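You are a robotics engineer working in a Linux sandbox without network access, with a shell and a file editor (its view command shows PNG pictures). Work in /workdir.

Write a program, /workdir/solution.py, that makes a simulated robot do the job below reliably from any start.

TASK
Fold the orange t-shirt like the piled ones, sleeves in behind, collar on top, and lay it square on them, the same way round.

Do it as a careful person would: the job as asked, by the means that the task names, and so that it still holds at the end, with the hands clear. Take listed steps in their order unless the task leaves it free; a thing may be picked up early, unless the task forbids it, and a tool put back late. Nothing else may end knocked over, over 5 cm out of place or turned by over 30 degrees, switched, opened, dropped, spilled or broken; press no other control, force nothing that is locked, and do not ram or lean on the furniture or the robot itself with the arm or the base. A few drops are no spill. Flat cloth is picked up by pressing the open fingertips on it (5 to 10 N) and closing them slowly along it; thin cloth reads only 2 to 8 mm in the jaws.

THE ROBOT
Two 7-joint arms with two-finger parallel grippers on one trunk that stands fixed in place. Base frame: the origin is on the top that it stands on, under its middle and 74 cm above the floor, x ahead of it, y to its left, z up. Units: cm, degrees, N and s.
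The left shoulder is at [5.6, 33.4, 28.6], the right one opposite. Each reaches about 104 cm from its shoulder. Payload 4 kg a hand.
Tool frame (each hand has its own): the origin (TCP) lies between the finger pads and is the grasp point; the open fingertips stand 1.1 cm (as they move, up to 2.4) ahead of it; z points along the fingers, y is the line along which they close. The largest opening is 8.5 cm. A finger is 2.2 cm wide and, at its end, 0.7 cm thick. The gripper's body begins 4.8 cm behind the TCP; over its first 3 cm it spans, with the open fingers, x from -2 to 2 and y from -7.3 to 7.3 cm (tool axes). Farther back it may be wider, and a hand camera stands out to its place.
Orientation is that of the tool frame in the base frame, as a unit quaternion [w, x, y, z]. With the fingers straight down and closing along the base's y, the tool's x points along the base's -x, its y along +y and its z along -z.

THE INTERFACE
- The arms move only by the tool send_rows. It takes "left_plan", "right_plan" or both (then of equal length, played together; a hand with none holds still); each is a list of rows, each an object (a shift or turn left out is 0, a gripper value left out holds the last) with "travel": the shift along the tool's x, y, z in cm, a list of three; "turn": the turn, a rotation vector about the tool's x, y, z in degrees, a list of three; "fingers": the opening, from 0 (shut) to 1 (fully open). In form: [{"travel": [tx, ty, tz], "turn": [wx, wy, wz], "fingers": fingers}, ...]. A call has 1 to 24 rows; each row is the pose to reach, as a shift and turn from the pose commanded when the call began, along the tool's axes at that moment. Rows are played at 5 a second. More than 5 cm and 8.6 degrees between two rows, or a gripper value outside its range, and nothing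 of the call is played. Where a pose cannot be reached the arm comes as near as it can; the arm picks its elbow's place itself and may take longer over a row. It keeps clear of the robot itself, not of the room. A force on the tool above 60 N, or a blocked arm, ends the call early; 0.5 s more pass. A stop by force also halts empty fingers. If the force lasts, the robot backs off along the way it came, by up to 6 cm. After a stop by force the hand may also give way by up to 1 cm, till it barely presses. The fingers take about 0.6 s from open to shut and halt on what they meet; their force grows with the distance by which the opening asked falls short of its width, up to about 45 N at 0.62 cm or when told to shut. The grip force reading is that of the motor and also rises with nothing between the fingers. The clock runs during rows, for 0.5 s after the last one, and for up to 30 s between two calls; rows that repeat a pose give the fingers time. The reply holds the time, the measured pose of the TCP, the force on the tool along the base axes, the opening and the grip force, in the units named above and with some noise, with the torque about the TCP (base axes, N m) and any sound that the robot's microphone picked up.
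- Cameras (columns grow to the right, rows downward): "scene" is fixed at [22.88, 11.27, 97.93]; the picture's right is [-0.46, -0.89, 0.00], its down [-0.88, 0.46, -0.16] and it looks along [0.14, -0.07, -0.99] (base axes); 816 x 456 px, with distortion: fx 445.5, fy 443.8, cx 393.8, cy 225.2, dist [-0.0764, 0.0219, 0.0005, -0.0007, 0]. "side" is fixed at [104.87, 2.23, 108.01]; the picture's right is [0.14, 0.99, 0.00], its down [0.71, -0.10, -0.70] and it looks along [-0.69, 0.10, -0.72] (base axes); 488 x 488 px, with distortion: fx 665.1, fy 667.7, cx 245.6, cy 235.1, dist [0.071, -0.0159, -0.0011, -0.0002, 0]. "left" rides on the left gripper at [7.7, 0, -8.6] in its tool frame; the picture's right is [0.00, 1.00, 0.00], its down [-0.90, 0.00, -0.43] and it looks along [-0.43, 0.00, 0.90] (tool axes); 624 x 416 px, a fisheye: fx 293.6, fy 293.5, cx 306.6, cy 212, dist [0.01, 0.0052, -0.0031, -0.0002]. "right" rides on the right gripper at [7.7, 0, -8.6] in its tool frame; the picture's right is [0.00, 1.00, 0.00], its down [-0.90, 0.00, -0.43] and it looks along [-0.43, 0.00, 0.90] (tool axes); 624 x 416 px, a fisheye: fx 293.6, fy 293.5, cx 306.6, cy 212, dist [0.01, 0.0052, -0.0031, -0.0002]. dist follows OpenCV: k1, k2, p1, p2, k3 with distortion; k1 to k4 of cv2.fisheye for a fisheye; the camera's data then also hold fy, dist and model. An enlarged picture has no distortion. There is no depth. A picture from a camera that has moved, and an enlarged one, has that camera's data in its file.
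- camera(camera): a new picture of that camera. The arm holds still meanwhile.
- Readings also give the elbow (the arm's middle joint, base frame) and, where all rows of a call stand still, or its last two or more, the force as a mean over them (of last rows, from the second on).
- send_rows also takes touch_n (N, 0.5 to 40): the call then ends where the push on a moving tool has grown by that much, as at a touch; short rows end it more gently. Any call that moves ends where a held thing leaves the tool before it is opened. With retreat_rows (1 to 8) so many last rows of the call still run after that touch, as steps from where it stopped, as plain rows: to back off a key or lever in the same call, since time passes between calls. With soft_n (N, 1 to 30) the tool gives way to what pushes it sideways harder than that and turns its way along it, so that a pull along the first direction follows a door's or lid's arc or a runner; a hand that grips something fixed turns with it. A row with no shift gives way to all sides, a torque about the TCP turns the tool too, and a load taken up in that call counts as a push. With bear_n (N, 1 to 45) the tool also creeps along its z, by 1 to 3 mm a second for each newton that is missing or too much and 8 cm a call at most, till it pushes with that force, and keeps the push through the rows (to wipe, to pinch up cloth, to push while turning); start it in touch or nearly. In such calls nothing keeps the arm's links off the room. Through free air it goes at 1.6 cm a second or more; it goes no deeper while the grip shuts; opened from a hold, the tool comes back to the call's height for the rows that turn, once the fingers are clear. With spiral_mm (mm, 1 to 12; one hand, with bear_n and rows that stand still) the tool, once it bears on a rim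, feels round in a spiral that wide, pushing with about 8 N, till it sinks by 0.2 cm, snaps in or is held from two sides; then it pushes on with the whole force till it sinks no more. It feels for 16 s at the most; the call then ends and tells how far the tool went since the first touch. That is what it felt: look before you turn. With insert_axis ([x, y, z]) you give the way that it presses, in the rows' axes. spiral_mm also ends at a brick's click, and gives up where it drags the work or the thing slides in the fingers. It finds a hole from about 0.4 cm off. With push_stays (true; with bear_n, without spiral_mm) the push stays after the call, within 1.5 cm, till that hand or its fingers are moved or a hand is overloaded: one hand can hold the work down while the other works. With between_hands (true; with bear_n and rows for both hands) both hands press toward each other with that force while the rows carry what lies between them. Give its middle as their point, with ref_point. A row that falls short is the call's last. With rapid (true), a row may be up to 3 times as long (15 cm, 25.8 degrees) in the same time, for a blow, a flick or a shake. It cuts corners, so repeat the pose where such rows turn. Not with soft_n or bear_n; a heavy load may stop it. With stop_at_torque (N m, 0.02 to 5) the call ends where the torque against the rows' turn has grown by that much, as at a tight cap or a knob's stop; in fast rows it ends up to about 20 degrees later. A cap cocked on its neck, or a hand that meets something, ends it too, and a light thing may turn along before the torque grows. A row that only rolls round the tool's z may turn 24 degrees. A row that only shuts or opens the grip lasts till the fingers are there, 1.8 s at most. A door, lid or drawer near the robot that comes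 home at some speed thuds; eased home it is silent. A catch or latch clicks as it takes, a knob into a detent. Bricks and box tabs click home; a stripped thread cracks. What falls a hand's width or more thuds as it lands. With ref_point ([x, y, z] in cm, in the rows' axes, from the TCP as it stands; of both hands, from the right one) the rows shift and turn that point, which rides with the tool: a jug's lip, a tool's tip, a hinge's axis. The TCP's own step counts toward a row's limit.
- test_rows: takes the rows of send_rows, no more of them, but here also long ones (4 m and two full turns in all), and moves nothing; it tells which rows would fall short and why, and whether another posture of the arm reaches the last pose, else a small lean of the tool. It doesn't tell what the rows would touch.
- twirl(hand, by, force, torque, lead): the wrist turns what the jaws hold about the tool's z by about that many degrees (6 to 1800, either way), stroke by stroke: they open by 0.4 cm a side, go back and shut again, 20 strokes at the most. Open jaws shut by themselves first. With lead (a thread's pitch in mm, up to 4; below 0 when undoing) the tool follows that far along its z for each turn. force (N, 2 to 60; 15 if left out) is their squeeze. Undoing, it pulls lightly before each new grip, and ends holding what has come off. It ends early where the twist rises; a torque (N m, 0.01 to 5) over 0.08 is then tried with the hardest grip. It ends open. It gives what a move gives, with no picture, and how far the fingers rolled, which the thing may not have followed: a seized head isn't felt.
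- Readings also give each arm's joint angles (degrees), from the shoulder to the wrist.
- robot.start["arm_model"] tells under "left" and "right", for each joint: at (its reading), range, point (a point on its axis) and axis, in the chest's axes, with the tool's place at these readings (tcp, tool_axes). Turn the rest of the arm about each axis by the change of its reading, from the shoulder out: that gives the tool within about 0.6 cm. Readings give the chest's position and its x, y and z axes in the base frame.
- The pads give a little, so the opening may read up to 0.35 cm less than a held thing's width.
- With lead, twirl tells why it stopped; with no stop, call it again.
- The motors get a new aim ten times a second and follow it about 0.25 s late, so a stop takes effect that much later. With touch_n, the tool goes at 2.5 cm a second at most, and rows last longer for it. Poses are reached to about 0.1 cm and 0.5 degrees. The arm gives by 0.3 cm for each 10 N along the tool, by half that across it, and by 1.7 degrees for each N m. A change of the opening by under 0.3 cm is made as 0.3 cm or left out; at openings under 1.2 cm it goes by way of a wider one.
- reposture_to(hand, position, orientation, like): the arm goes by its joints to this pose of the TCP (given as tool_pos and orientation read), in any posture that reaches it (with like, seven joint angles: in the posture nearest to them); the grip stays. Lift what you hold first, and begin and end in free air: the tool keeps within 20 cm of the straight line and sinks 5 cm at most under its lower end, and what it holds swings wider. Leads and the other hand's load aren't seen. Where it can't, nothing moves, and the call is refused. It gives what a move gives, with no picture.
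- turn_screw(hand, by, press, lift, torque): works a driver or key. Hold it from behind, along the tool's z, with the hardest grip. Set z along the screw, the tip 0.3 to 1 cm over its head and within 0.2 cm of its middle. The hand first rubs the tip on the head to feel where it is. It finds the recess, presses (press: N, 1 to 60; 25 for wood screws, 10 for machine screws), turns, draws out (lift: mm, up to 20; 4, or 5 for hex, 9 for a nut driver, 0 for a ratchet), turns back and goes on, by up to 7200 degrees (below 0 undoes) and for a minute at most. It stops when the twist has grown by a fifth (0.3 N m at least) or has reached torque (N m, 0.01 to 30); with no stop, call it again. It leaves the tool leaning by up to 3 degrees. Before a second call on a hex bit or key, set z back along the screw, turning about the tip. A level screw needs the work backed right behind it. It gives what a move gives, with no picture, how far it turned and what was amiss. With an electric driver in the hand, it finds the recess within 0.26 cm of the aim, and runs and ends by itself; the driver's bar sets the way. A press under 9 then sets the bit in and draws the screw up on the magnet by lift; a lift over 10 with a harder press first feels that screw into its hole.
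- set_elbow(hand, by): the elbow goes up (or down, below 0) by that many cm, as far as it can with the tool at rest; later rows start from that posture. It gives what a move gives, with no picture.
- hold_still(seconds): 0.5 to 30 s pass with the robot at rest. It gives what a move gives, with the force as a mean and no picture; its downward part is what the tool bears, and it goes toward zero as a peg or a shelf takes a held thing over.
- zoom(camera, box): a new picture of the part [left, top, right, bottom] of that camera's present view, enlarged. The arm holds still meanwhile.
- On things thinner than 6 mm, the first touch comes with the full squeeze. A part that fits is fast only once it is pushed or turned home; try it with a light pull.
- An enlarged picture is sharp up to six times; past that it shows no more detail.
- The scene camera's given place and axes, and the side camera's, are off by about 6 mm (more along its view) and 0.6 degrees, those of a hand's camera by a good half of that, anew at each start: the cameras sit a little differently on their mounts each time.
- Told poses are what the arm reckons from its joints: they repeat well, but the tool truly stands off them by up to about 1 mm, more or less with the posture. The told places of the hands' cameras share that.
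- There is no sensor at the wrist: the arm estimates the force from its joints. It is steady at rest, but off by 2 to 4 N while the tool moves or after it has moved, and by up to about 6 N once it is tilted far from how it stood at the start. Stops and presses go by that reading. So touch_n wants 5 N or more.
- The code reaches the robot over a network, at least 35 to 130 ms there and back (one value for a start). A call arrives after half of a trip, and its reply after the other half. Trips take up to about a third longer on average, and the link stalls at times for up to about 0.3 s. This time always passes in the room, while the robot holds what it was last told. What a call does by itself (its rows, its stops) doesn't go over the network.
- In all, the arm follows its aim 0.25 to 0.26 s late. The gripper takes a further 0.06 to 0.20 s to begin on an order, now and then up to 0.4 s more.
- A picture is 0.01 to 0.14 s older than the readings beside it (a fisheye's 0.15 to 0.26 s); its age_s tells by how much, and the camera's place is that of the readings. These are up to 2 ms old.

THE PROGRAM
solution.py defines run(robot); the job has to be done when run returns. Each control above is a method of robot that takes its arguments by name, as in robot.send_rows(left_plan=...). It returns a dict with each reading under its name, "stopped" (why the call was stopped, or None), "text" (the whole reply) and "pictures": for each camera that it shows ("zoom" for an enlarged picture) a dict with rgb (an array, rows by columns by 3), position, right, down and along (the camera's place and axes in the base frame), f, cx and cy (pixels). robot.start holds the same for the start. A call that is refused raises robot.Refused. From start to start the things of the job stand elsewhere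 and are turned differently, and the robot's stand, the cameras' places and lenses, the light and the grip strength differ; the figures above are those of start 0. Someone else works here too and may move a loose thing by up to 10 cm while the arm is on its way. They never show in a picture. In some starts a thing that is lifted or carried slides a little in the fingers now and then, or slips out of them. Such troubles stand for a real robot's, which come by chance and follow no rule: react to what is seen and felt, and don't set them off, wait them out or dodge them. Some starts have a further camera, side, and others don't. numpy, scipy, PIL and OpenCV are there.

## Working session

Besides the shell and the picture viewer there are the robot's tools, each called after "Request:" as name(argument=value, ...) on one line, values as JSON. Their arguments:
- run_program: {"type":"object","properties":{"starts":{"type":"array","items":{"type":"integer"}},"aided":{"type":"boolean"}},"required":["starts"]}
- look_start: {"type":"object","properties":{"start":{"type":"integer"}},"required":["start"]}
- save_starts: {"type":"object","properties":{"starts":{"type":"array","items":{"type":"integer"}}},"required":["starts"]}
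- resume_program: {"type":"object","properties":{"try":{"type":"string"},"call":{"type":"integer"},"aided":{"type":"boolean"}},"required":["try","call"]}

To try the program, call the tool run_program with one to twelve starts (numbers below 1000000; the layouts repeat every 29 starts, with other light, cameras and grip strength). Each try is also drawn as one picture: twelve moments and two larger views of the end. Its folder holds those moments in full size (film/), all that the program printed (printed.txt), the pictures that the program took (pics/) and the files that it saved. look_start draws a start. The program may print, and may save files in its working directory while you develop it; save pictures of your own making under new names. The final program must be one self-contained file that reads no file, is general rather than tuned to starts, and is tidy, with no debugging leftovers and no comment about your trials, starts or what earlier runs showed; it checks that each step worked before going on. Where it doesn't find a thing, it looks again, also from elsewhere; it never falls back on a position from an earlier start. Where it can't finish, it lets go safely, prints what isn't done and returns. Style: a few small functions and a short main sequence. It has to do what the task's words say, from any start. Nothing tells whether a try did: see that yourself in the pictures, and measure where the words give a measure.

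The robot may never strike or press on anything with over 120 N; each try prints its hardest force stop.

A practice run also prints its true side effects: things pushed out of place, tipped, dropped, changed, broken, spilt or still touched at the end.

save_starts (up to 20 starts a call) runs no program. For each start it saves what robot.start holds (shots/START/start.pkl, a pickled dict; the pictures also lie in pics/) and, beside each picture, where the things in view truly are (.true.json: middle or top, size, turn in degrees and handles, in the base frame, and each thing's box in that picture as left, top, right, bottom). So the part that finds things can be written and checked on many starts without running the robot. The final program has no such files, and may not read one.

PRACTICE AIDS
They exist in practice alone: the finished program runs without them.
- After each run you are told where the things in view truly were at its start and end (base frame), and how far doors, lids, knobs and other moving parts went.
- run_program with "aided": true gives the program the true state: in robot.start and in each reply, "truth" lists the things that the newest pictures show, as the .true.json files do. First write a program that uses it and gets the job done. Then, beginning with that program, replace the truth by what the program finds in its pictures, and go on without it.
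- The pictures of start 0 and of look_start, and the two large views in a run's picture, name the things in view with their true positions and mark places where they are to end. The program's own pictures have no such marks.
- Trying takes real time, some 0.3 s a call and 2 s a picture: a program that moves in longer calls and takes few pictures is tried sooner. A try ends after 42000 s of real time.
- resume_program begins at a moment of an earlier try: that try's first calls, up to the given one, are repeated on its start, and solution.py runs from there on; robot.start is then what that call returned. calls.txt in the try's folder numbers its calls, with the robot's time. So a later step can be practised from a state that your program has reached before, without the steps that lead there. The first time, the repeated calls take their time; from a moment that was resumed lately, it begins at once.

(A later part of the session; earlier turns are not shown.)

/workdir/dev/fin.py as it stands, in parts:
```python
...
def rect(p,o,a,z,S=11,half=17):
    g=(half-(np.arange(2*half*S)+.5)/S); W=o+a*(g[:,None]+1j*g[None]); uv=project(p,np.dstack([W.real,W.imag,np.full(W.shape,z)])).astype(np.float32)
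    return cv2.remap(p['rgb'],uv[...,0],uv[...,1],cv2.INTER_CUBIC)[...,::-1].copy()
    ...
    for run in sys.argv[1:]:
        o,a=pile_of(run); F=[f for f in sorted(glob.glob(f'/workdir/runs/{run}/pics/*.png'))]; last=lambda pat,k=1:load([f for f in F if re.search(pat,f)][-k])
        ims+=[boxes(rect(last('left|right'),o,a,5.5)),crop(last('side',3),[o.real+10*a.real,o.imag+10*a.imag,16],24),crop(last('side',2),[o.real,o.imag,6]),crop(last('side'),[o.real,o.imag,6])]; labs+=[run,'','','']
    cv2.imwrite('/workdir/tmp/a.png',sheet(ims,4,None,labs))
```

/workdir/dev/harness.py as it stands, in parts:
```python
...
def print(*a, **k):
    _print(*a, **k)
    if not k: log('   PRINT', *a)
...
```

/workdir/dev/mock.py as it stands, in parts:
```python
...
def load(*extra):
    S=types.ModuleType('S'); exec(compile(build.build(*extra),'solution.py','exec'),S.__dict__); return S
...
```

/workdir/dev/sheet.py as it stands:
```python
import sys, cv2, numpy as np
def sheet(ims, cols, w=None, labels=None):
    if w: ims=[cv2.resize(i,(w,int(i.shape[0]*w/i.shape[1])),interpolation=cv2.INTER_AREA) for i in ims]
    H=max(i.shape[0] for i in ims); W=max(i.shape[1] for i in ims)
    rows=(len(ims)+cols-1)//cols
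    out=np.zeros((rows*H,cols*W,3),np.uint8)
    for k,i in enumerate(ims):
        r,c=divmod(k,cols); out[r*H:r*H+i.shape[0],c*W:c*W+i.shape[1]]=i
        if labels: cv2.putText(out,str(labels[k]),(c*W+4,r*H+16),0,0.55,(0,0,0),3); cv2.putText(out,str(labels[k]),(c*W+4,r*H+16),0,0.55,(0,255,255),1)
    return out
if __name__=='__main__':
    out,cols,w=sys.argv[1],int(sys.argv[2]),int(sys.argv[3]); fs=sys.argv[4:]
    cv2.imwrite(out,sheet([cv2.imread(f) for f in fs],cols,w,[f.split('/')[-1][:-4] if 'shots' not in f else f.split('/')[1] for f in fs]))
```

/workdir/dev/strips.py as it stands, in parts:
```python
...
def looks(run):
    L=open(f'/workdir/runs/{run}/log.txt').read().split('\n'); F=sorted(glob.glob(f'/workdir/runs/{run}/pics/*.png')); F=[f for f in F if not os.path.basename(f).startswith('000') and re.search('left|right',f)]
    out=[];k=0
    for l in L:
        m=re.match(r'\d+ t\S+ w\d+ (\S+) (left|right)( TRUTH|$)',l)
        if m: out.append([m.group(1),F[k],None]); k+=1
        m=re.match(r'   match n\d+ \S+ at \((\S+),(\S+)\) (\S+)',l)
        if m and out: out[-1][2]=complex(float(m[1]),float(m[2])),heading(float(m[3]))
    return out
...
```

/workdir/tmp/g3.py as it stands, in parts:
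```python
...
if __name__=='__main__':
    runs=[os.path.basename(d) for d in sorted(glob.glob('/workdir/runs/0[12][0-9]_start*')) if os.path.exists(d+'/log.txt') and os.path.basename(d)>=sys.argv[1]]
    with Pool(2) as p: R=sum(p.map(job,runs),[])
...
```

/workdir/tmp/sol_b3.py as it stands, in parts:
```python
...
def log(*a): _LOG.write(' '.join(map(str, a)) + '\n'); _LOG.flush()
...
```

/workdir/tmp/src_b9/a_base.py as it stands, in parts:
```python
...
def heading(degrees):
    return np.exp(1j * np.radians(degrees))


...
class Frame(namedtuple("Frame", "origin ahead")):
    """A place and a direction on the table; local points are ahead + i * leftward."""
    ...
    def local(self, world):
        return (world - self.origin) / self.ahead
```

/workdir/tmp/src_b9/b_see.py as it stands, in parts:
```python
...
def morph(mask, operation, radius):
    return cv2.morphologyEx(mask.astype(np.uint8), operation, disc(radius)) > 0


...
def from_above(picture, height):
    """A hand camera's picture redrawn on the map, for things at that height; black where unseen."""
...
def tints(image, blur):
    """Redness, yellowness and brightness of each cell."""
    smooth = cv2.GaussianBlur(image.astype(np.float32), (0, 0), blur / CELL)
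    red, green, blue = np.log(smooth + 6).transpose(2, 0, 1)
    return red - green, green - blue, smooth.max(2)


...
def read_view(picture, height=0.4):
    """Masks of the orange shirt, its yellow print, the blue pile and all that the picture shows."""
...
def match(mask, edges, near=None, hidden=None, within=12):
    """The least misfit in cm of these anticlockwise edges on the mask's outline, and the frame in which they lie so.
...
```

View /workdir/tmp/a.png

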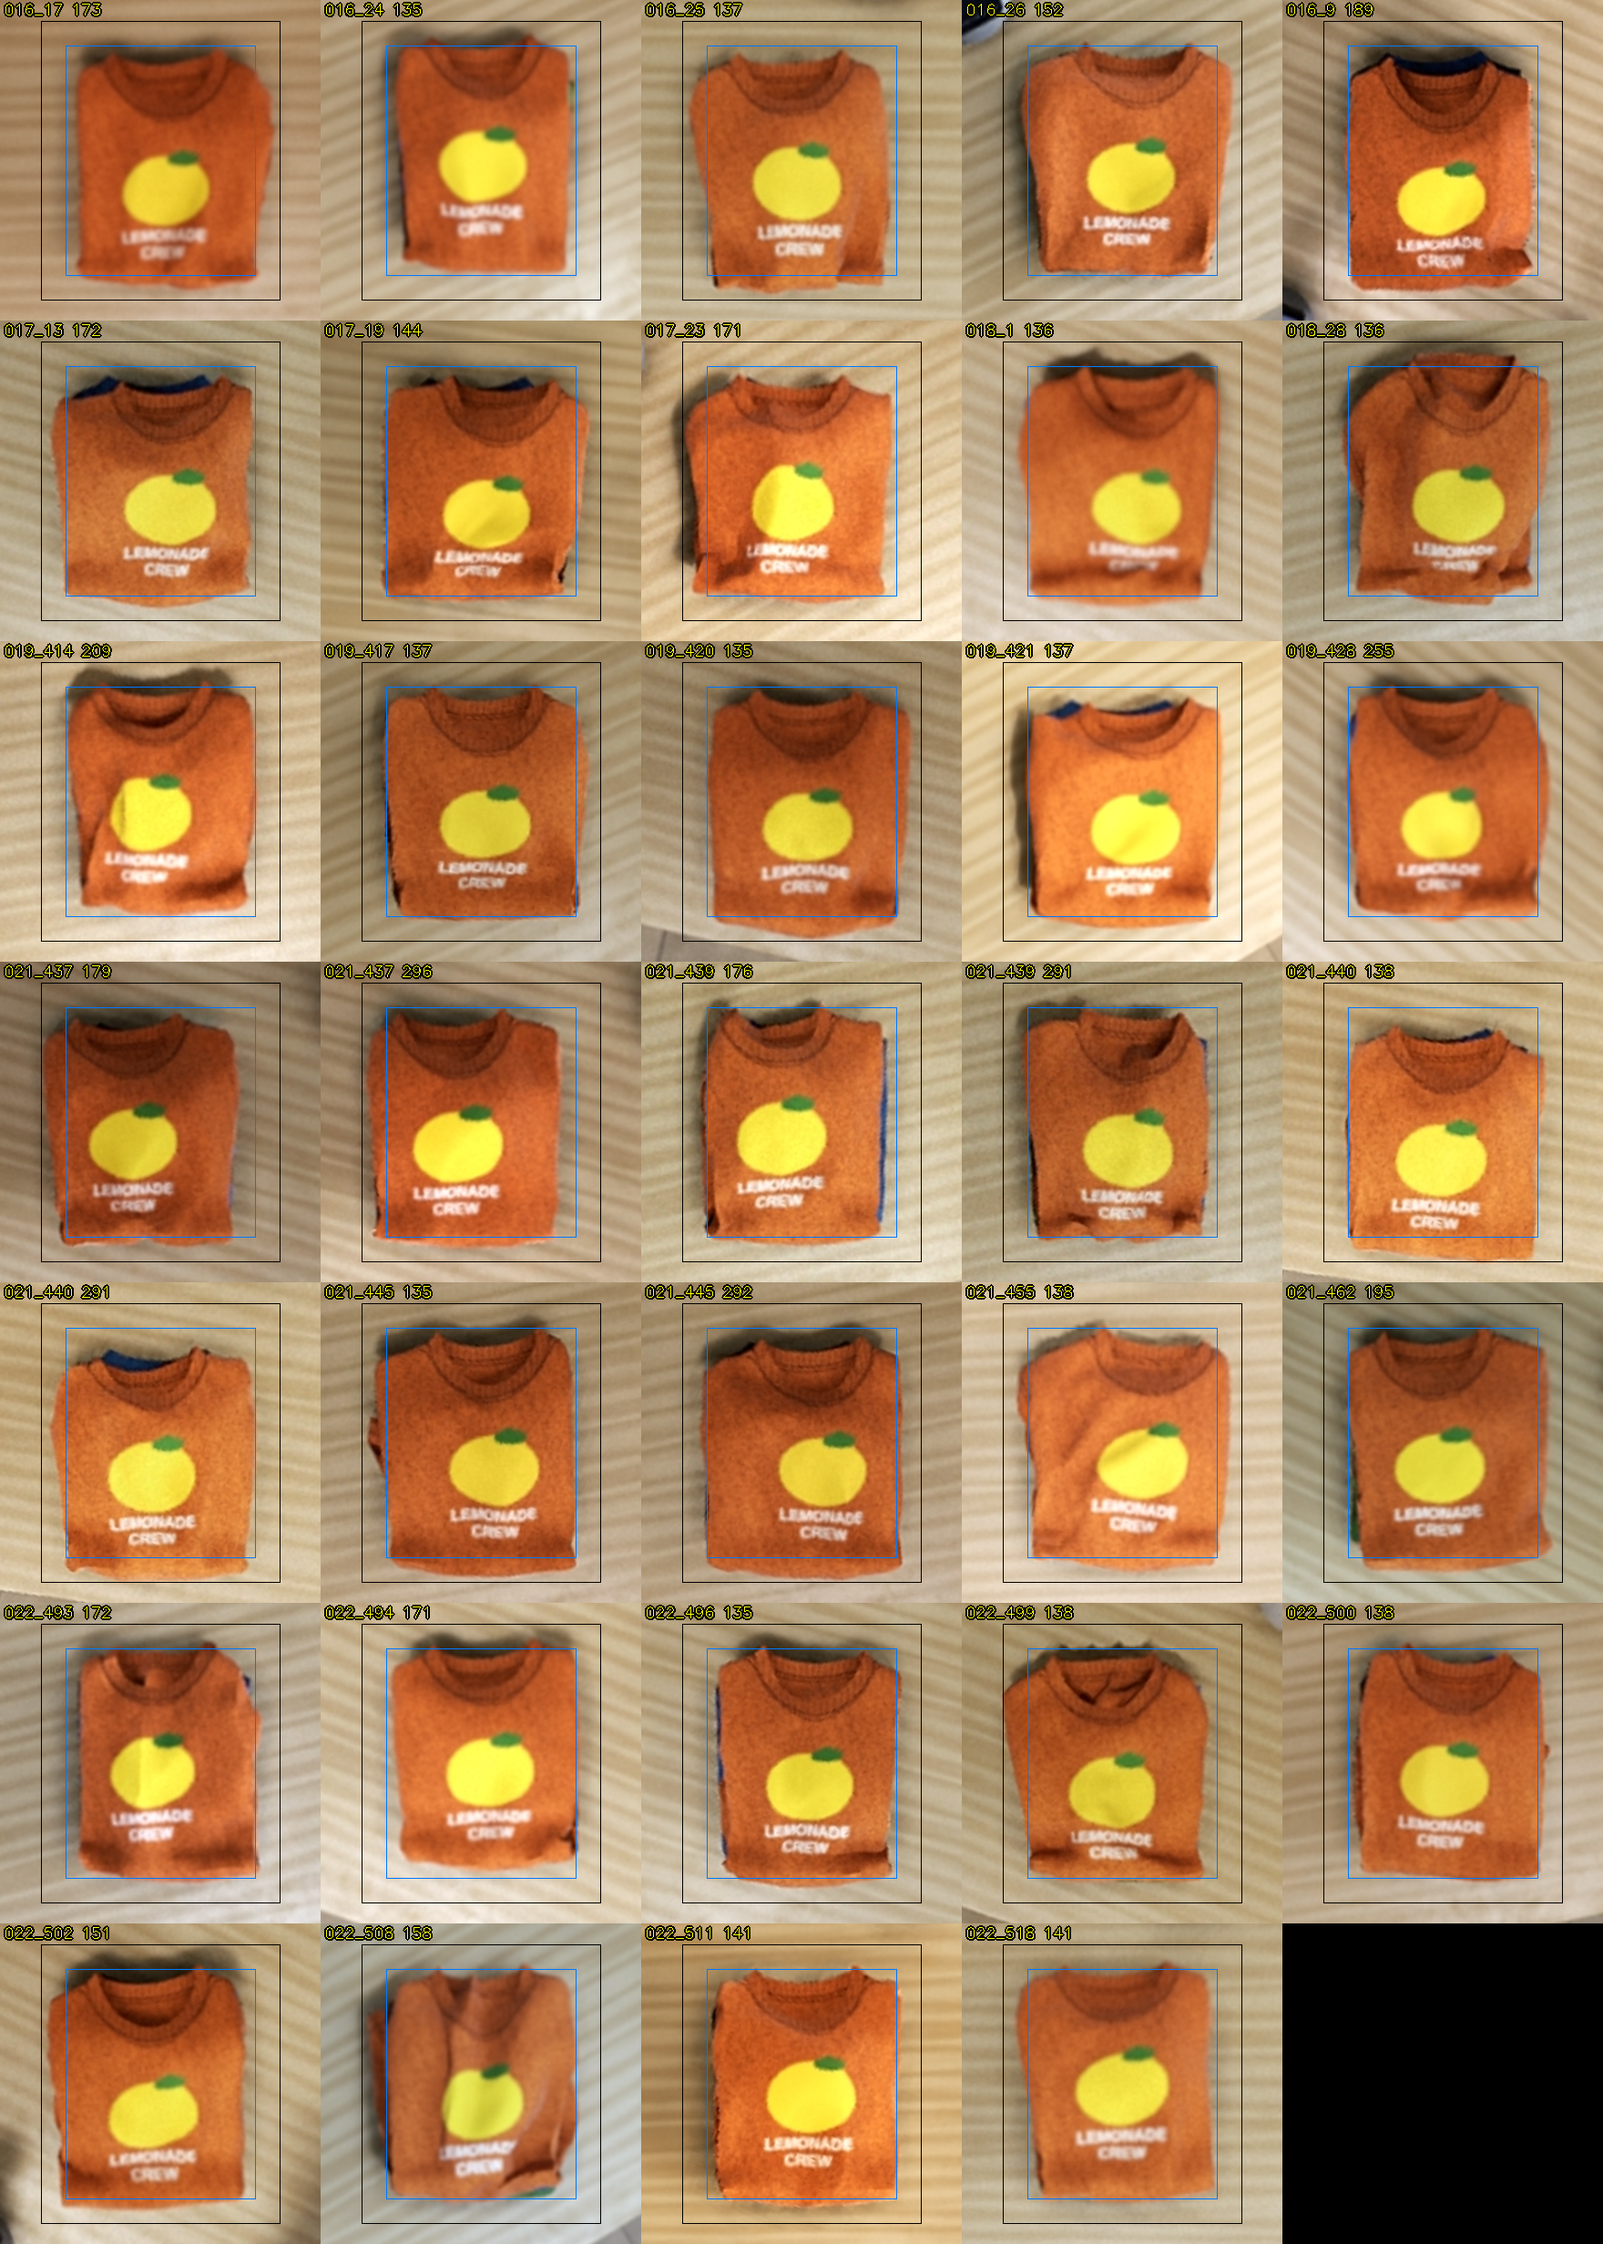

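```bash
cd /workdir; cat > tmp/h1.py <<'EOF'
import sys,pickle,re,ast; sys.path.insert(0,'/workdir/dev')
import mock,numpy as np,cv2
from cam import load
from sheet import sheet
S=mock.load(); O=pickle.load(open('/workdir/tmp/piled.pkl','rb')); ims=[];labs=[];seen={}
for o in O:
    p=load(o['f']); im=S.from_above(p,S.PILE_TOP+1); v=S.read_view(p,S.PILE_TOP+1)
    fr=S.Frame(complex(*o['est'][:2]),S.heading(o['est'][2])); loc=fr.local(S.MAP)
    redness,yel,br=S.tints(im,0.35)
    plain=v.shirt&(redness>np.median(redness[v.shirt])-0.15)
    plain=S.morph(plain,cv2.MORPH_ERODE,1)&(np.abs(loc.real+1.5)<6)
    gx,gy=np.gradient(np.log(br+6),S.CELL); g=(gx+1j*gy)/fr.ahead
    a=np.abs(g)[plain]; b=np.abs(g.imag)[plain]
    k=seen[o['run']]=seen.get(o['run'],-1)+1
    L=[l for l in open('/workdir/runs/%s/log.txt'%o['run']) if 'pile_up/pile_up/carry' in l or 'fold_and_pile/pile_up/carry' in l]
    P=[np.array(ast.literal_eval(x)) for x in re.findall(r'\| [lr] (\S+)',L[k])]
    ln=[complex(*q[4:])/fr.ahead for q in P]
    print('%-13s n%4d rms %.3f p90 %.3f | across rms %.3f p90 %.3f | d %.1f pitch %4.0f %4.0f roll %4.0f %4.0f'%(o['run'],plain.sum(),np.sqrt((a**2).mean()),np.percentile(a,90),np.sqrt((b**2).mean()),np.percentile(b,90),np.hypot(*(P[0]-P[1])[:2]),ln[0].real,ln[1].real,ln[0].imag,ln[1].imag),re.findall(r' w(\d\.\d+)',L[k]))
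EOF
python3 tmp/h1.py
```

```text
016_start17   n1456 rms 0.058 p90 0.070 | across rms 0.029 p90 0.048 | d 12.4 pitch    0   12 roll   20  -10 ['0.51', '0.61']
016_start24   n 948 rms 0.047 p90 0.075 | across rms 0.034 p90 0.048 | d 10.0 pitch  -24   12 roll    0  -30 ['0.68', '0.64']
016_start25   n1364 rms 0.039 p90 0.058 | across rms 0.023 p90 0.039 | d 9.1 pitch   12   24 roll   30  -20 ['0.34', '0.42']
016_start26   n1460 rms 0.085 p90 0.142 | across rms 0.077 p90 0.134 | d 10.4 pitch    0   36 roll   10  -20 ['0.56', '0.48']
016_start9    n1536 rms 0.097 p90 0.173 | across rms 0.056 p90 0.095 | d 11.6 pitch    0  -24 roll  -10   20 ['0.64', '0.6']
017_start13   n1582 rms 0.078 p90 0.128 | across rms 0.033 p90 0.056 | d 12.1 pitch  -12   12 roll   20  -10 ['0.73', '0.68']
017_start19   n1718 rms 0.083 p90 0.116 | across rms 0.037 p90 0.057 | d 11.9 pitch  -24   12 roll   30    0 ['0.64', '0.64']
017_start23   n1682 rms 0.074 p90 0.107 | across rms 0.061 p90 0.068 | d 12.5 pitch   -0    0 roll   40   10 ['0.59', '0.49']
018_start1    n1422 rms 0.058 p90 0.070 | across rms 0.022 p90 0.034 | d 10.6 pitch  -12  -12 roll   20  -20 ['0.72', '0.59']
018_start28   n1211 rms 0.099 p90 0.136 | across rms 0.092 p90 0.126 | d 10.2 pitch  -12    0 roll   20  -20 ['0.43', '0.53']
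019_start414  n1190 rms 0.092 p90 0.124 | across rms 0.072 p90 0.081 | d 10.2 pitch  -24   12 roll   10  -20 ['0.68', '0.39']
019_start417  n1515 rms 0.053 p90 0.075 | across rms 0.033 p90 0.053 | d 12.0 pitch  -12    0 roll   -0  -20 ['0.65', '0.65']
019_start420  n1491 rms 0.067 p90 0.102 | across rms 0.027 p90 0.044 | d 12.2 pitch  -24    0 roll   10  -20 ['0.68', '0.65']
019_start421  n1616 rms 0.077 p90 0.106 | across rms 0.071 p90 0.081 | d 11.2 pitch  -36   36 roll   40   20 ['0.76', '0.56']
019_start428  n1713 rms 0.070 p90 0.103 | across rms 0.034 p90 0.053 | d 11.2 pitch  -48    0 roll  -10  -20 ['0.65', '0.68']
021_start437  n1279 rms 0.079 p90 0.131 | across rms 0.052 p90 0.090 | d 11.3 pitch   24   -0 roll   10  -20 ['0.72', '0.64']
021_start437  n1362 rms 0.060 p90 0.096 | across rms 0.029 p90 0.049 | d 12.1 pitch   24    0 roll   10  -20 ['0.6', '0.68']
021_start439  n1142 rms 0.065 p90 0.073 | across rms 0.058 p90 0.059 | d 10.6 pitch    0   36 roll   10  -20 ['0.59', '0.43']
021_start439  n1235 rms 0.072 p90 0.102 | across rms 0.042 p90 0.070 | d 9.8 pitch    0   24 roll   20  -20 ['0.37', '0.43']
021_start440  n1695 rms 0.063 p90 0.080 | across rms 0.030 p90 0.049 | d 11.8 pitch   -0   12 roll   -0  -30 ['0.71', '0.65']
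021_start440  n1724 rms 0.064 p90 0.067 | across rms 0.027 p90 0.040 | d 12.0 pitch   24   -0 roll   10  -20 ['0.68', '0.65']
021_start445  n1502 rms 0.075 p90 0.104 | across rms 0.041 p90 0.061 | d 11.4 pitch  -12   12 roll   10  -20 ['0.6', '0.47']
021_start445  n1664 rms 0.100 p90 0.174 | across rms 0.039 p90 0.062 | d 12.6 pitch  -12    0 roll   10  -20 ['0.68', '0.65']
021_start455  n1589 rms 0.062 p90 0.104 | across rms 0.050 p90 0.086 | d 12.1 pitch    0   24 roll   10  -30 ['0.76', '0.43']
021_start462  n1478 rms 0.057 p90 0.077 | across rms 0.030 p90 0.052 | d 11.9 pitch   24  -12 roll   -0  -30 ['0.61', '0.64']
022_start493  n1058 rms 0.069 p90 0.105 | across rms 0.041 p90 0.069 | d 11.4 pitch  -12   12 roll   10  -20 ['0.74', '0.39']
022_start494  n1170 rms 0.060 p90 0.080 | across rms 0.023 p90 0.035 | d 11.3 pitch  -12    0 roll   20  -20 ['0.68', '0.65']
022_start496  n1022 rms 0.044 p90 0.061 | across rms 0.027 p90 0.044 | d 10.3 pitch  -12    0 roll   21  -20 ['0.68', '0.65']
022_start499  n1508 rms 0.066 p90 0.095 | across rms 0.026 p90 0.038 | d 11.1 pitch   24  -12 roll   10  -20 ['0.36', '0.65']
022_start500  n1389 rms 0.056 p90 0.084 | across rms 0.041 p90 0.049 | d 11.8 pitch  -48    0 roll   10  -20 ['0.72', '0.72']
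022_start502  n1555 rms 0.076 p90 0.098 | across rms 0.026 p90 0.040 | d 11.9 pitch  -48  -24 roll  -30   10 ['0.52', '0.64']
022_start508  n1697 rms 0.152 p90 0.255 | across rms 0.140 p90 0.219 | d 10.6 pitch  -36   48 roll   40   20 ['0.37', '0.55']
022_start511  n1082 rms 0.052 p90 0.070 | across rms 0.043 p90 0.054 | d 11.7 pitch    0   12 roll   10  -30 ['0.68', '0.65']
022_start518  n1006 rms 0.040 p90 0.066 | across rms 0.027 p90 0.042 | d 11.0 pitch   12   12 roll   10  -30 ['0.72', '0.64']
```

```bash
cd /workdir; cat > tmp/h2.py <<'EOF'
"""waist pinches: force and height at touch and after closing against the width held"""
import glob,os,re,ast,numpy as np,sys
R=[]
for d in sorted(glob.glob('runs/0[12][0-9]_start*')):
    if os.path.basename(d)<'015' or not os.path.exists(d+'/log.txt'): continue
    H={'l':[],'r':[]}
    for l in open(d+'/log.txt'):
        parts=re.findall(r'\| ([lr]) (\S+) F(\S+) w(\S+) ff(\d+)',l)
        if 'pile_up/pinch/press_and_close' in l:
            for h,p,F,w,ff in parts: H[h].append((ast.literal_eval(p),ast.literal_eval(F),float(w),int(ff)))
        elif 'pile_up/hang/carry' in l and H['l']:
            for h,p,F,w,ff in parts:
                a,t,c=H[h][-3:]; R.append((float(w),'%-13s %s lean %3.0f | touch z %.1f Fz %2d w %.2f | shut z %.1f Fz %2d w %.2f ff %2d | held %s ff %s | n%d'%(os.path.basename(d),h,np.hypot(*c[0][4:]),t[0][2],t[1][2],t[2],c[0][2],c[1][2],c[2],c[3],w,ff,len(H[h]))))
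            H={'l':[],'r':[]}
for w,s in sorted(R): print(s)
EOF
python3 tmp/h2.py
```

```text
Traceback (most recent call last):
  File "/workdir/tmp/h2.py", line 13, in <module>
    a,t,c=H[h][-3:]; R.append((float(w),'%-13s %s lean %3.0f | touch z %.1f Fz %2d w %.2f | shut z %.1f Fz %2d w %.2f ff %2d | held %s ff %s | n%d'%(os.path.basename(d),h,np.hypot(*c[0][4:]),t[0][2],t[1][2],t[2],c[0][2],c[1][2],c[2],c[3],w,ff,len(H[h]))))
    ^^^^^
ValueError: not enough values to unpack (expected 3, got 2)
```

```bash
cd /workdir; sed -i 's/a,t,c=H\[h\]\[-3:\]/t,c=H[h][-2:]/' tmp/h2.py; python3 tmp/h2.py
```

```text
015_start12   l lean  14 | touch z 0.2 Fz  2 w 4.01 | shut z 0.4 Fz  3 w 0.31 ff  7 | held 0.31 ff 7 | n2
016_start25   l lean  30 | touch z 0.3 Fz  2 w 6.04 | shut z 0.7 Fz  7 w 0.34 ff 42 | held 0.34 ff 42 | n2
015_start3    r lean  42 | touch z 0.9 Fz  2 w 3.05 | shut z 1.0 Fz  3 w 0.41 ff  7 | held 0.36 ff 6 | n2
015_start6    l lean  25 | touch z 0.6 Fz  2 w 3.08 | shut z 0.6 Fz  1 w 0.43 ff  7 | held 0.36 ff 6 | n2
015_start6    r lean  10 | touch z 0.5 Fz  4 w 3.04 | shut z 0.6 Fz  5 w 0.43 ff  7 | held 0.36 ff 5 | n2
022_start499  l lean  10 | touch z 0.1 Fz  4 w 5.12 | shut z 0.4 Fz  7 w 0.55 ff 10 | held 0.36 ff 30 | n3
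022_start508  l lean  40 | touch z 0.7 Fz  3 w 5.07 | shut z 0.9 Fz  5 w 0.44 ff 10 | held 0.37 ff 24 | n3
019_start414  r lean  20 | touch z 0.1 Fz  4 w 5.95 | shut z 0.6 Fz 13 w 0.75 ff  4 | held 0.39 ff 22 | n2
022_start493  r lean  20 | touch z 0.1 Fz  2 w 6.01 | shut z 0.6 Fz 13 w 0.59 ff 14 | held 0.39 ff 44 | n3
019_start408  r lean  20 | touch z 0.1 Fz  4 w 6.01 | shut z 0.6 Fz 14 w 0.53 ff  9 | held 0.4 ff 31 | n2
021_start439  l lean  20 | touch z 0.0 Fz  3 w 6.04 | shut z 0.5 Fz  7 w 0.56 ff 15 | held 0.4 ff 41 | n3
015_start3    l lean   7 | touch z 0.6 Fz  3 w 3.00 | shut z 0.7 Fz  2 w 0.43 ff  8 | held 0.41 ff 8 | n2
021_start455  r lean  30 | touch z 0.3 Fz  3 w 6.05 | shut z 0.7 Fz  8 w 0.43 ff 37 | held 0.41 ff 37 | n3
016_start25   r lean  20 | touch z 0.1 Fz  4 w 6.04 | shut z 0.6 Fz 13 w 0.53 ff 17 | held 0.42 ff 42 | n2
015_start12   r lean  10 | touch z 0.2 Fz  3 w 4.03 | shut z 0.4 Fz  4 w 0.60 ff  8 | held 0.43 ff 22 | n2
018_start28   l lean  20 | touch z 0.1 Fz  3 w 6.04 | shut z 0.6 Fz 12 w 0.60 ff 11 | held 0.43 ff 35 | n2
021_start439  r lean  20 | touch z 0.1 Fz  3 w 6.04 | shut z 0.6 Fz 12 w 1.05 ff  4 | held 0.43 ff 42 | n3
021_start439  r lean  20 | touch z 0.1 Fz  4 w 6.01 | shut z 0.6 Fz 11 w 0.47 ff 10 | held 0.43 ff 9 | n3
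021_start455  r lean  30 | touch z 0.2 Fz  2 w 6.05 | shut z 0.7 Fz 10 w 0.57 ff 19 | held 0.43 ff 37 | n3
015_start25   l lean   0 | touch z 0.3 Fz  1 w 4.52 | shut z 0.6 Fz  4 w 0.46 ff 42 | held 0.46 ff 42 | n2
015_start25   r lean  34 | touch z 0.7 Fz  5 w 4.52 | shut z 0.8 Fz  7 w 0.68 ff  6 | held 0.46 ff 41 | n2
017_start23   r lean  10 | touch z 0.0 Fz  4 w 6.01 | shut z 0.5 Fz 16 w 0.63 ff 19 | held 0.49 ff 45 | n2
021_start455  l lean  10 | touch z -0.1 Fz  3 w 6.05 | shut z 0.4 Fz 10 w 0.49 ff 10 | held 0.49 ff 10 | n3
016_start17   l lean  20 | touch z 0.6 Fz  3 w 4.51 | shut z 0.8 Fz  5 w 0.51 ff 32 | held 0.51 ff 31 | n2
015_start18   l lean  14 | touch z 0.4 Fz  3 w 4.56 | shut z 0.6 Fz  5 w 0.68 ff  6 | held 0.52 ff 3 | n2
016_start26   r lean  20 | touch z 0.6 Fz  2 w 4.48 | shut z 0.8 Fz  6 w 0.64 ff 18 | held 0.52 ff 28 | n2
021_start445  r lean  20 | touch z 0.3 Fz  4 w 6.03 | shut z 0.7 Fz 12 w 0.52 ff 45 | held 0.52 ff 45 | n3
022_start502  l lean  30 | touch z 0.4 Fz  3 w 6.04 | shut z 0.9 Fz 11 w 0.56 ff 43 | held 0.52 ff 42 | n3
018_start28   r lean  20 | touch z 0.1 Fz  4 w 6.04 | shut z 0.6 Fz 16 w 0.60 ff  8 | held 0.53 ff 5 | n2
022_start508  r lean  20 | touch z 0.3 Fz  4 w 6.03 | shut z 0.7 Fz 16 w 1.52 ff  5 | held 0.55 ff 18 | n3
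015_start18   r lean  11 | touch z 0.3 Fz  3 w 4.52 | shut z 0.5 Fz  7 w 0.64 ff 17 | held 0.56 ff 15 | n2
017_start23   l lean  40 | touch z 0.9 Fz  2 w 6.01 | shut z 1.1 Fz  4 w 0.59 ff 29 | held 0.59 ff 28 | n2
018_start1    r lean  20 | touch z 0.2 Fz  3 w 6.05 | shut z 0.6 Fz 12 w 0.68 ff 13 | held 0.59 ff 12 | n2
019_start408  l lean  10 | touch z 0.1 Fz  4 w 5.71 | shut z 0.5 Fz  6 w 0.63 ff 21 | held 0.59 ff 20 | n2
019_start421  r lean  20 | touch z 0.2 Fz  6 w 6.05 | shut z 0.7 Fz 17 w 0.64 ff 34 | held 0.59 ff 32 | n2
021_start439  l lean  10 | touch z 0.1 Fz  2 w 6.01 | shut z 0.5 Fz  8 w 0.68 ff 16 | held 0.59 ff 13 | n3
016_start26   l lean  10 | touch z 0.4 Fz  3 w 4.48 | shut z 0.6 Fz  4 w 0.64 ff 20 | held 0.6 ff 20 | n2
016_start9    r lean  20 | touch z 0.3 Fz  4 w 6.01 | shut z 0.7 Fz  8 w 0.81 ff 13 | held 0.6 ff 17 | n2
021_start445  l lean  10 | touch z 0.1 Fz  6 w 5.88 | shut z 0.5 Fz 11 w 0.60 ff 32 | held 0.6 ff 32 | n3
016_start17   r lean  10 | touch z 0.4 Fz  4 w 4.56 | shut z 0.6 Fz  9 w 0.72 ff 26 | held 0.61 ff 23 | n2
016_start24   r lean  30 | touch z 0.5 Fz  4 w 6.04 | shut z 0.9 Fz 12 w 0.68 ff 17 | held 0.64 ff 16 | n2
016_start9    l lean  10 | touch z 0.1 Fz  3 w 6.04 | shut z 0.5 Fz 10 w 0.72 ff 19 | held 0.64 ff 16 | n2
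017_start19   l lean  30 | touch z 0.5 Fz  5 w 6.05 | shut z 0.9 Fz 10 w 0.70 ff 21 | held 0.64 ff 20 | n2
017_start19   r lean   0 | touch z -0.1 Fz  4 w 6.05 | shut z 0.4 Fz 14 w 0.67 ff 18 | held 0.64 ff 16 | n2
018_start16   r lean  10 | touch z 0.1 Fz  5 w 6.05 | shut z 0.6 Fz 14 w 0.70 ff 19 | held 0.64 ff 17 | n2
021_start437  l lean  10 | touch z 0.1 Fz  2 w 6.04 | shut z 0.6 Fz  6 w 0.68 ff 25 | held 0.64 ff 23 | n3
021_start462  l lean   1 | touch z 0.0 Fz  4 w 6.03 | shut z 0.5 Fz  9 w 0.67 ff 22 | held 0.64 ff 19 | n3
021_start462  r lean  30 | touch z 0.5 Fz  4 w 6.03 | shut z 0.9 Fz 13 w 0.67 ff 21 | held 0.64 ff 20 | n3
022_start502  r lean  10 | touch z 0.0 Fz  4 w 6.04 | shut z 0.5 Fz  8 w 0.68 ff 16 | held 0.64 ff 15 | n3
022_start518  r lean  30 | touch z 0.5 Fz  4 w 6.03 | shut z 0.9 Fz 12 w 0.72 ff 19 | held 0.64 ff 18 | n3
019_start417  l lean   0 | touch z -0.1 Fz  3 w 6.04 | shut z 0.4 Fz 12 w 0.68 ff 18 | held 0.65 ff 16 | n2
019_start417  r lean  20 | touch z 0.3 Fz  4 w 6.00 | shut z 0.7 Fz 13 w 0.72 ff 17 | held 0.65 ff 13 | n2
019_start420  r lean  20 | touch z 0.3 Fz  2 w 6.03 | shut z 0.7 Fz 13 w 0.73 ff 15 | held 0.65 ff 12 | n2
019_start428  l lean  10 | touch z 0.1 Fz  2 w 6.05 | shut z 0.6 Fz  7 w 0.72 ff  9 | held 0.65 ff 7 | n2
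021_start440  r lean  20 | touch z 0.2 Fz  2 w 6.04 | shut z 0.6 Fz  8 w 0.78 ff 17 | held 0.65 ff 13 | n3
021_start440  r lean  30 | touch z 0.5 Fz  2 w 6.04 | shut z 0.9 Fz  9 w 0.71 ff 14 | held 0.65 ff 11 | n3
022_start494  r lean  20 | touch z 0.3 Fz  4 w 6.00 | shut z 0.7 Fz 11 w 0.68 ff 13 | held 0.65 ff 12 | n3
022_start496  r lean  20 | touch z 0.2 Fz  2 w 6.00 | shut z 0.6 Fz 12 w 0.76 ff  8 | held 0.65 ff 5 | n3
022_start499  r lean  20 | touch z 0.2 Fz  3 w 6.00 | shut z 0.6 Fz 13 w 0.79 ff 14 | held 0.65 ff 19 | n3
022_start511  r lean  30 | touch z 0.4 Fz  4 w 6.04 | shut z 0.8 Fz 13 w 0.71 ff 19 | held 0.65 ff 17 | n3
016_start24   l lean   0 | touch z 0.0 Fz  5 w 6.04 | shut z 0.5 Fz 11 w 0.76 ff 19 | held 0.68 ff 16 | n2
017_start13   r lean  10 | touch z 0.1 Fz  2 w 5.97 | shut z 0.5 Fz 16 w 0.73 ff 19 | held 0.68 ff 16 | n2
019_start414  l lean   9 | touch z 0.0 Fz  4 w 6.08 | shut z 0.5 Fz  9 w 0.73 ff 16 | held 0.68 ff 15 | n2
019_start428  r lean  20 | touch z 0.3 Fz  3 w 6.05 | shut z 0.7 Fz 11 w 0.85 ff 10 | held 0.68 ff 15 | n2
021_start437  r lean  20 | touch z 0.2 Fz  3 w 5.96 | shut z 0.6 Fz 12 w 0.72 ff 15 | held 0.68 ff 15 | n3
021_start437  r lean  20 | touch z 0.3 Fz  4 w 6.04 | shut z 0.7 Fz 14 w 0.76 ff 14 | held 0.68 ff 11 | n3
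021_start440  l lean  10 | touch z 0.0 Fz  5 w 6.01 | shut z 0.5 Fz 12 w 0.78 ff 15 | held 0.68 ff 13 | n3
021_start445  l lean  10 | touch z 0.0 Fz  4 w 6.03 | shut z 0.5 Fz 11 w 0.73 ff 18 | held 0.68 ff 16 | n3
021_start445  r lean  20 | touch z 0.3 Fz  4 w 6.03 | shut z 0.7 Fz 11 w 0.75 ff 23 | held 0.68 ff 19 | n3
022_start494  l lean  20 | touch z 0.3 Fz  4 w 6.05 | shut z 0.7 Fz  9 w 0.72 ff 16 | held 0.68 ff 14 | n3
022_start496  l lean  20 | touch z 0.2 Fz  2 w 6.00 | shut z 0.6 Fz 10 w 0.72 ff 16 | held 0.68 ff 15 | n3
022_start511  l lean  10 | touch z 0.0 Fz  2 w 6.04 | shut z 0.6 Fz 10 w 0.77 ff 17 | held 0.68 ff 14 | n3
018_start1    l lean  20 | touch z 0.5 Fz  7 w 5.17 | shut z 0.8 Fz  8 w 0.76 ff 16 | held 0.72 ff 14 | n2
021_start437  l lean  10 | touch z 0.1 Fz  3 w 6.00 | shut z 0.6 Fz  8 w 0.76 ff 14 | held 0.72 ff 13 | n3
022_start500  l lean  10 | touch z 0.1 Fz  2 w 6.00 | shut z 0.6 Fz 10 w 0.75 ff 16 | held 0.72 ff 14 | n3
022_start500  r lean  20 | touch z 0.3 Fz  4 w 6.03 | shut z 0.7 Fz 13 w 0.75 ff 18 | held 0.72 ff 15 | n3
017_start13   l lean  20 | touch z 0.2 Fz  3 w 6.05 | shut z 0.6 Fz  8 w 0.76 ff 15 | held 0.73 ff 14 | n2
019_start420  l lean  10 | touch z 0.1 Fz  4 w 5.93 | shut z 0.5 Fz 10 w 0.75 ff 17 | held 0.73 ff 15 | n2
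022_start493  l lean  10 | touch z 0.1 Fz  4 w 6.04 | shut z 0.6 Fz 12 w 0.82 ff 25 | held 0.74 ff 24 | n3
022_start518  l lean  10 | touch z 0.1 Fz  3 w 6.00 | shut z 0.6 Fz  9 w 0.81 ff 18 | held 0.75 ff 16 | n3
019_start421  l lean  40 | touch z 0.7 Fz  3 w 6.05 | shut z 1.1 Fz  7 w 0.81 ff 23 | held 0.76 ff 21 | n2
018_start16   l lean  10 | touch z 0.0 Fz  2 w 6.05 | shut z 0.5 Fz 11 w 0.80 ff 11 | held 0.77 ff 10 | n2
021_start440  l lean   1 | touch z -0.1 Fz  4 w 6.04 | shut z 0.4 Fz 11 w 0.81 ff 15 | held 0.78 ff 13 | n3
021_start455  l lean  10 | touch z 0.1 Fz  4 w 6.05 | shut z 0.6 Fz  9 w 0.84 ff 36 | held 0.81 ff 37 | n3
```

```bash
cd /workdir; cat > tmp/h3.py <<'EOF'
"""the strip before the waist pinch, with the pinch places and widths"""
import sys; sys.path.insert(0,'/workdir/dev')
from fin import *
import ast
out=[]
for d in sorted(glob.glob('/workdir/runs/0[12][0-9]_start*')):
    run=os.path.basename(d)
    if run<'016' or not os.path.exists(d+'/log.txt'): continue
    F=[f for f in sorted(glob.glob(d+'/pics/*.png')) if not os.path.basename(f).startswith('000') and re.search('left|right',os.path.basename(f))]; k=0; pin={}
    for l in open(d+'/log.txt'):
        m=re.match(r'\d+ t\S+ w\d+ (\S+) (left|right)( TRUTH|$)',l)
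        if m:
            if k<len(F) and 'fold_and_pile/look_for_shirt' in m[1]: pic=F[k]
            k+=1
        m=re.match(r'   box \((\S+),(\S+)\) (\S+) (\S+) x (\S+)',l)
        if m: box=[float(a) for a in m.groups()]
        parts=re.findall(r'\| ([lr]) (\S+) F(\S+) w(\S+) ff(\d+)',l)
        if 'pile_up/pinch/press_and_close' in l: pin.update({h:ast.literal_eval(p) for h,p,*_ in parts})
        elif 'pile_up/hang/carry' in l and pin: out.append((min(float(p[3]) for p in parts),run,pic,box,pin,{p[0]:p[3] for p in parts})); pin={}
out.sort(key=lambda o:o[0]); ims=[];labs=[]
for w,run,pic,box,pin,W in out[:12]+out[-6:]:
    o=complex(*box[:2]); a=heading(box[2]); S=12; im=rect(load(pic),o,a,0.6,S,24)
    g=im[...,2].astype(np.float32); im=np.clip((im.astype(np.float32))*np.clip((g/cv2.GaussianBlur(g,(0,0),25))**1.5,0.4,1.6)[...,None],0,255).astype(np.uint8)
    for h in pin:
        z=(complex(*pin[h][:2])-o)/a; c=(int(S*(24-z.imag)),int(S*(24-z.real))); cv2.circle(im,c,4,(0,0,0),-1); cv2.putText(im,h+W[h],(c[0]-25,c[1]+45),0,.6,(255,255,255),2)
    ims.append(im[:,S*11:S*37].copy()); labs.append(run.replace('start',''))
cv2.imwrite('/workdir/tmp/a.png',sheet(ims,6,None,labs))
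EOF
python3 tmp/h3.py
```

```text
Traceback (most recent call last):
  File "/workdir/tmp/h3.py", line 19, in <module>
    elif 'pile_up/hang/carry' in l and pin: out.append((min(float(p[3]) for p in parts),run,pic,box,pin,{p[0]:p[3] for p in parts})); pin={}
                                                                                            ^^^
NameError: name 'pic' is not defined. Did you mean: 'pin'?
```

```bash
cd /workdir; sed -i "s/if k<len(F) and 'fold_and_pile\/look_for_shirt' in m\[1\]/if k<len(F) and 'look_for_shirt' in m[1]/" tmp/h3.py; python3 tmp/h3.py
```

```text
(no output)
```

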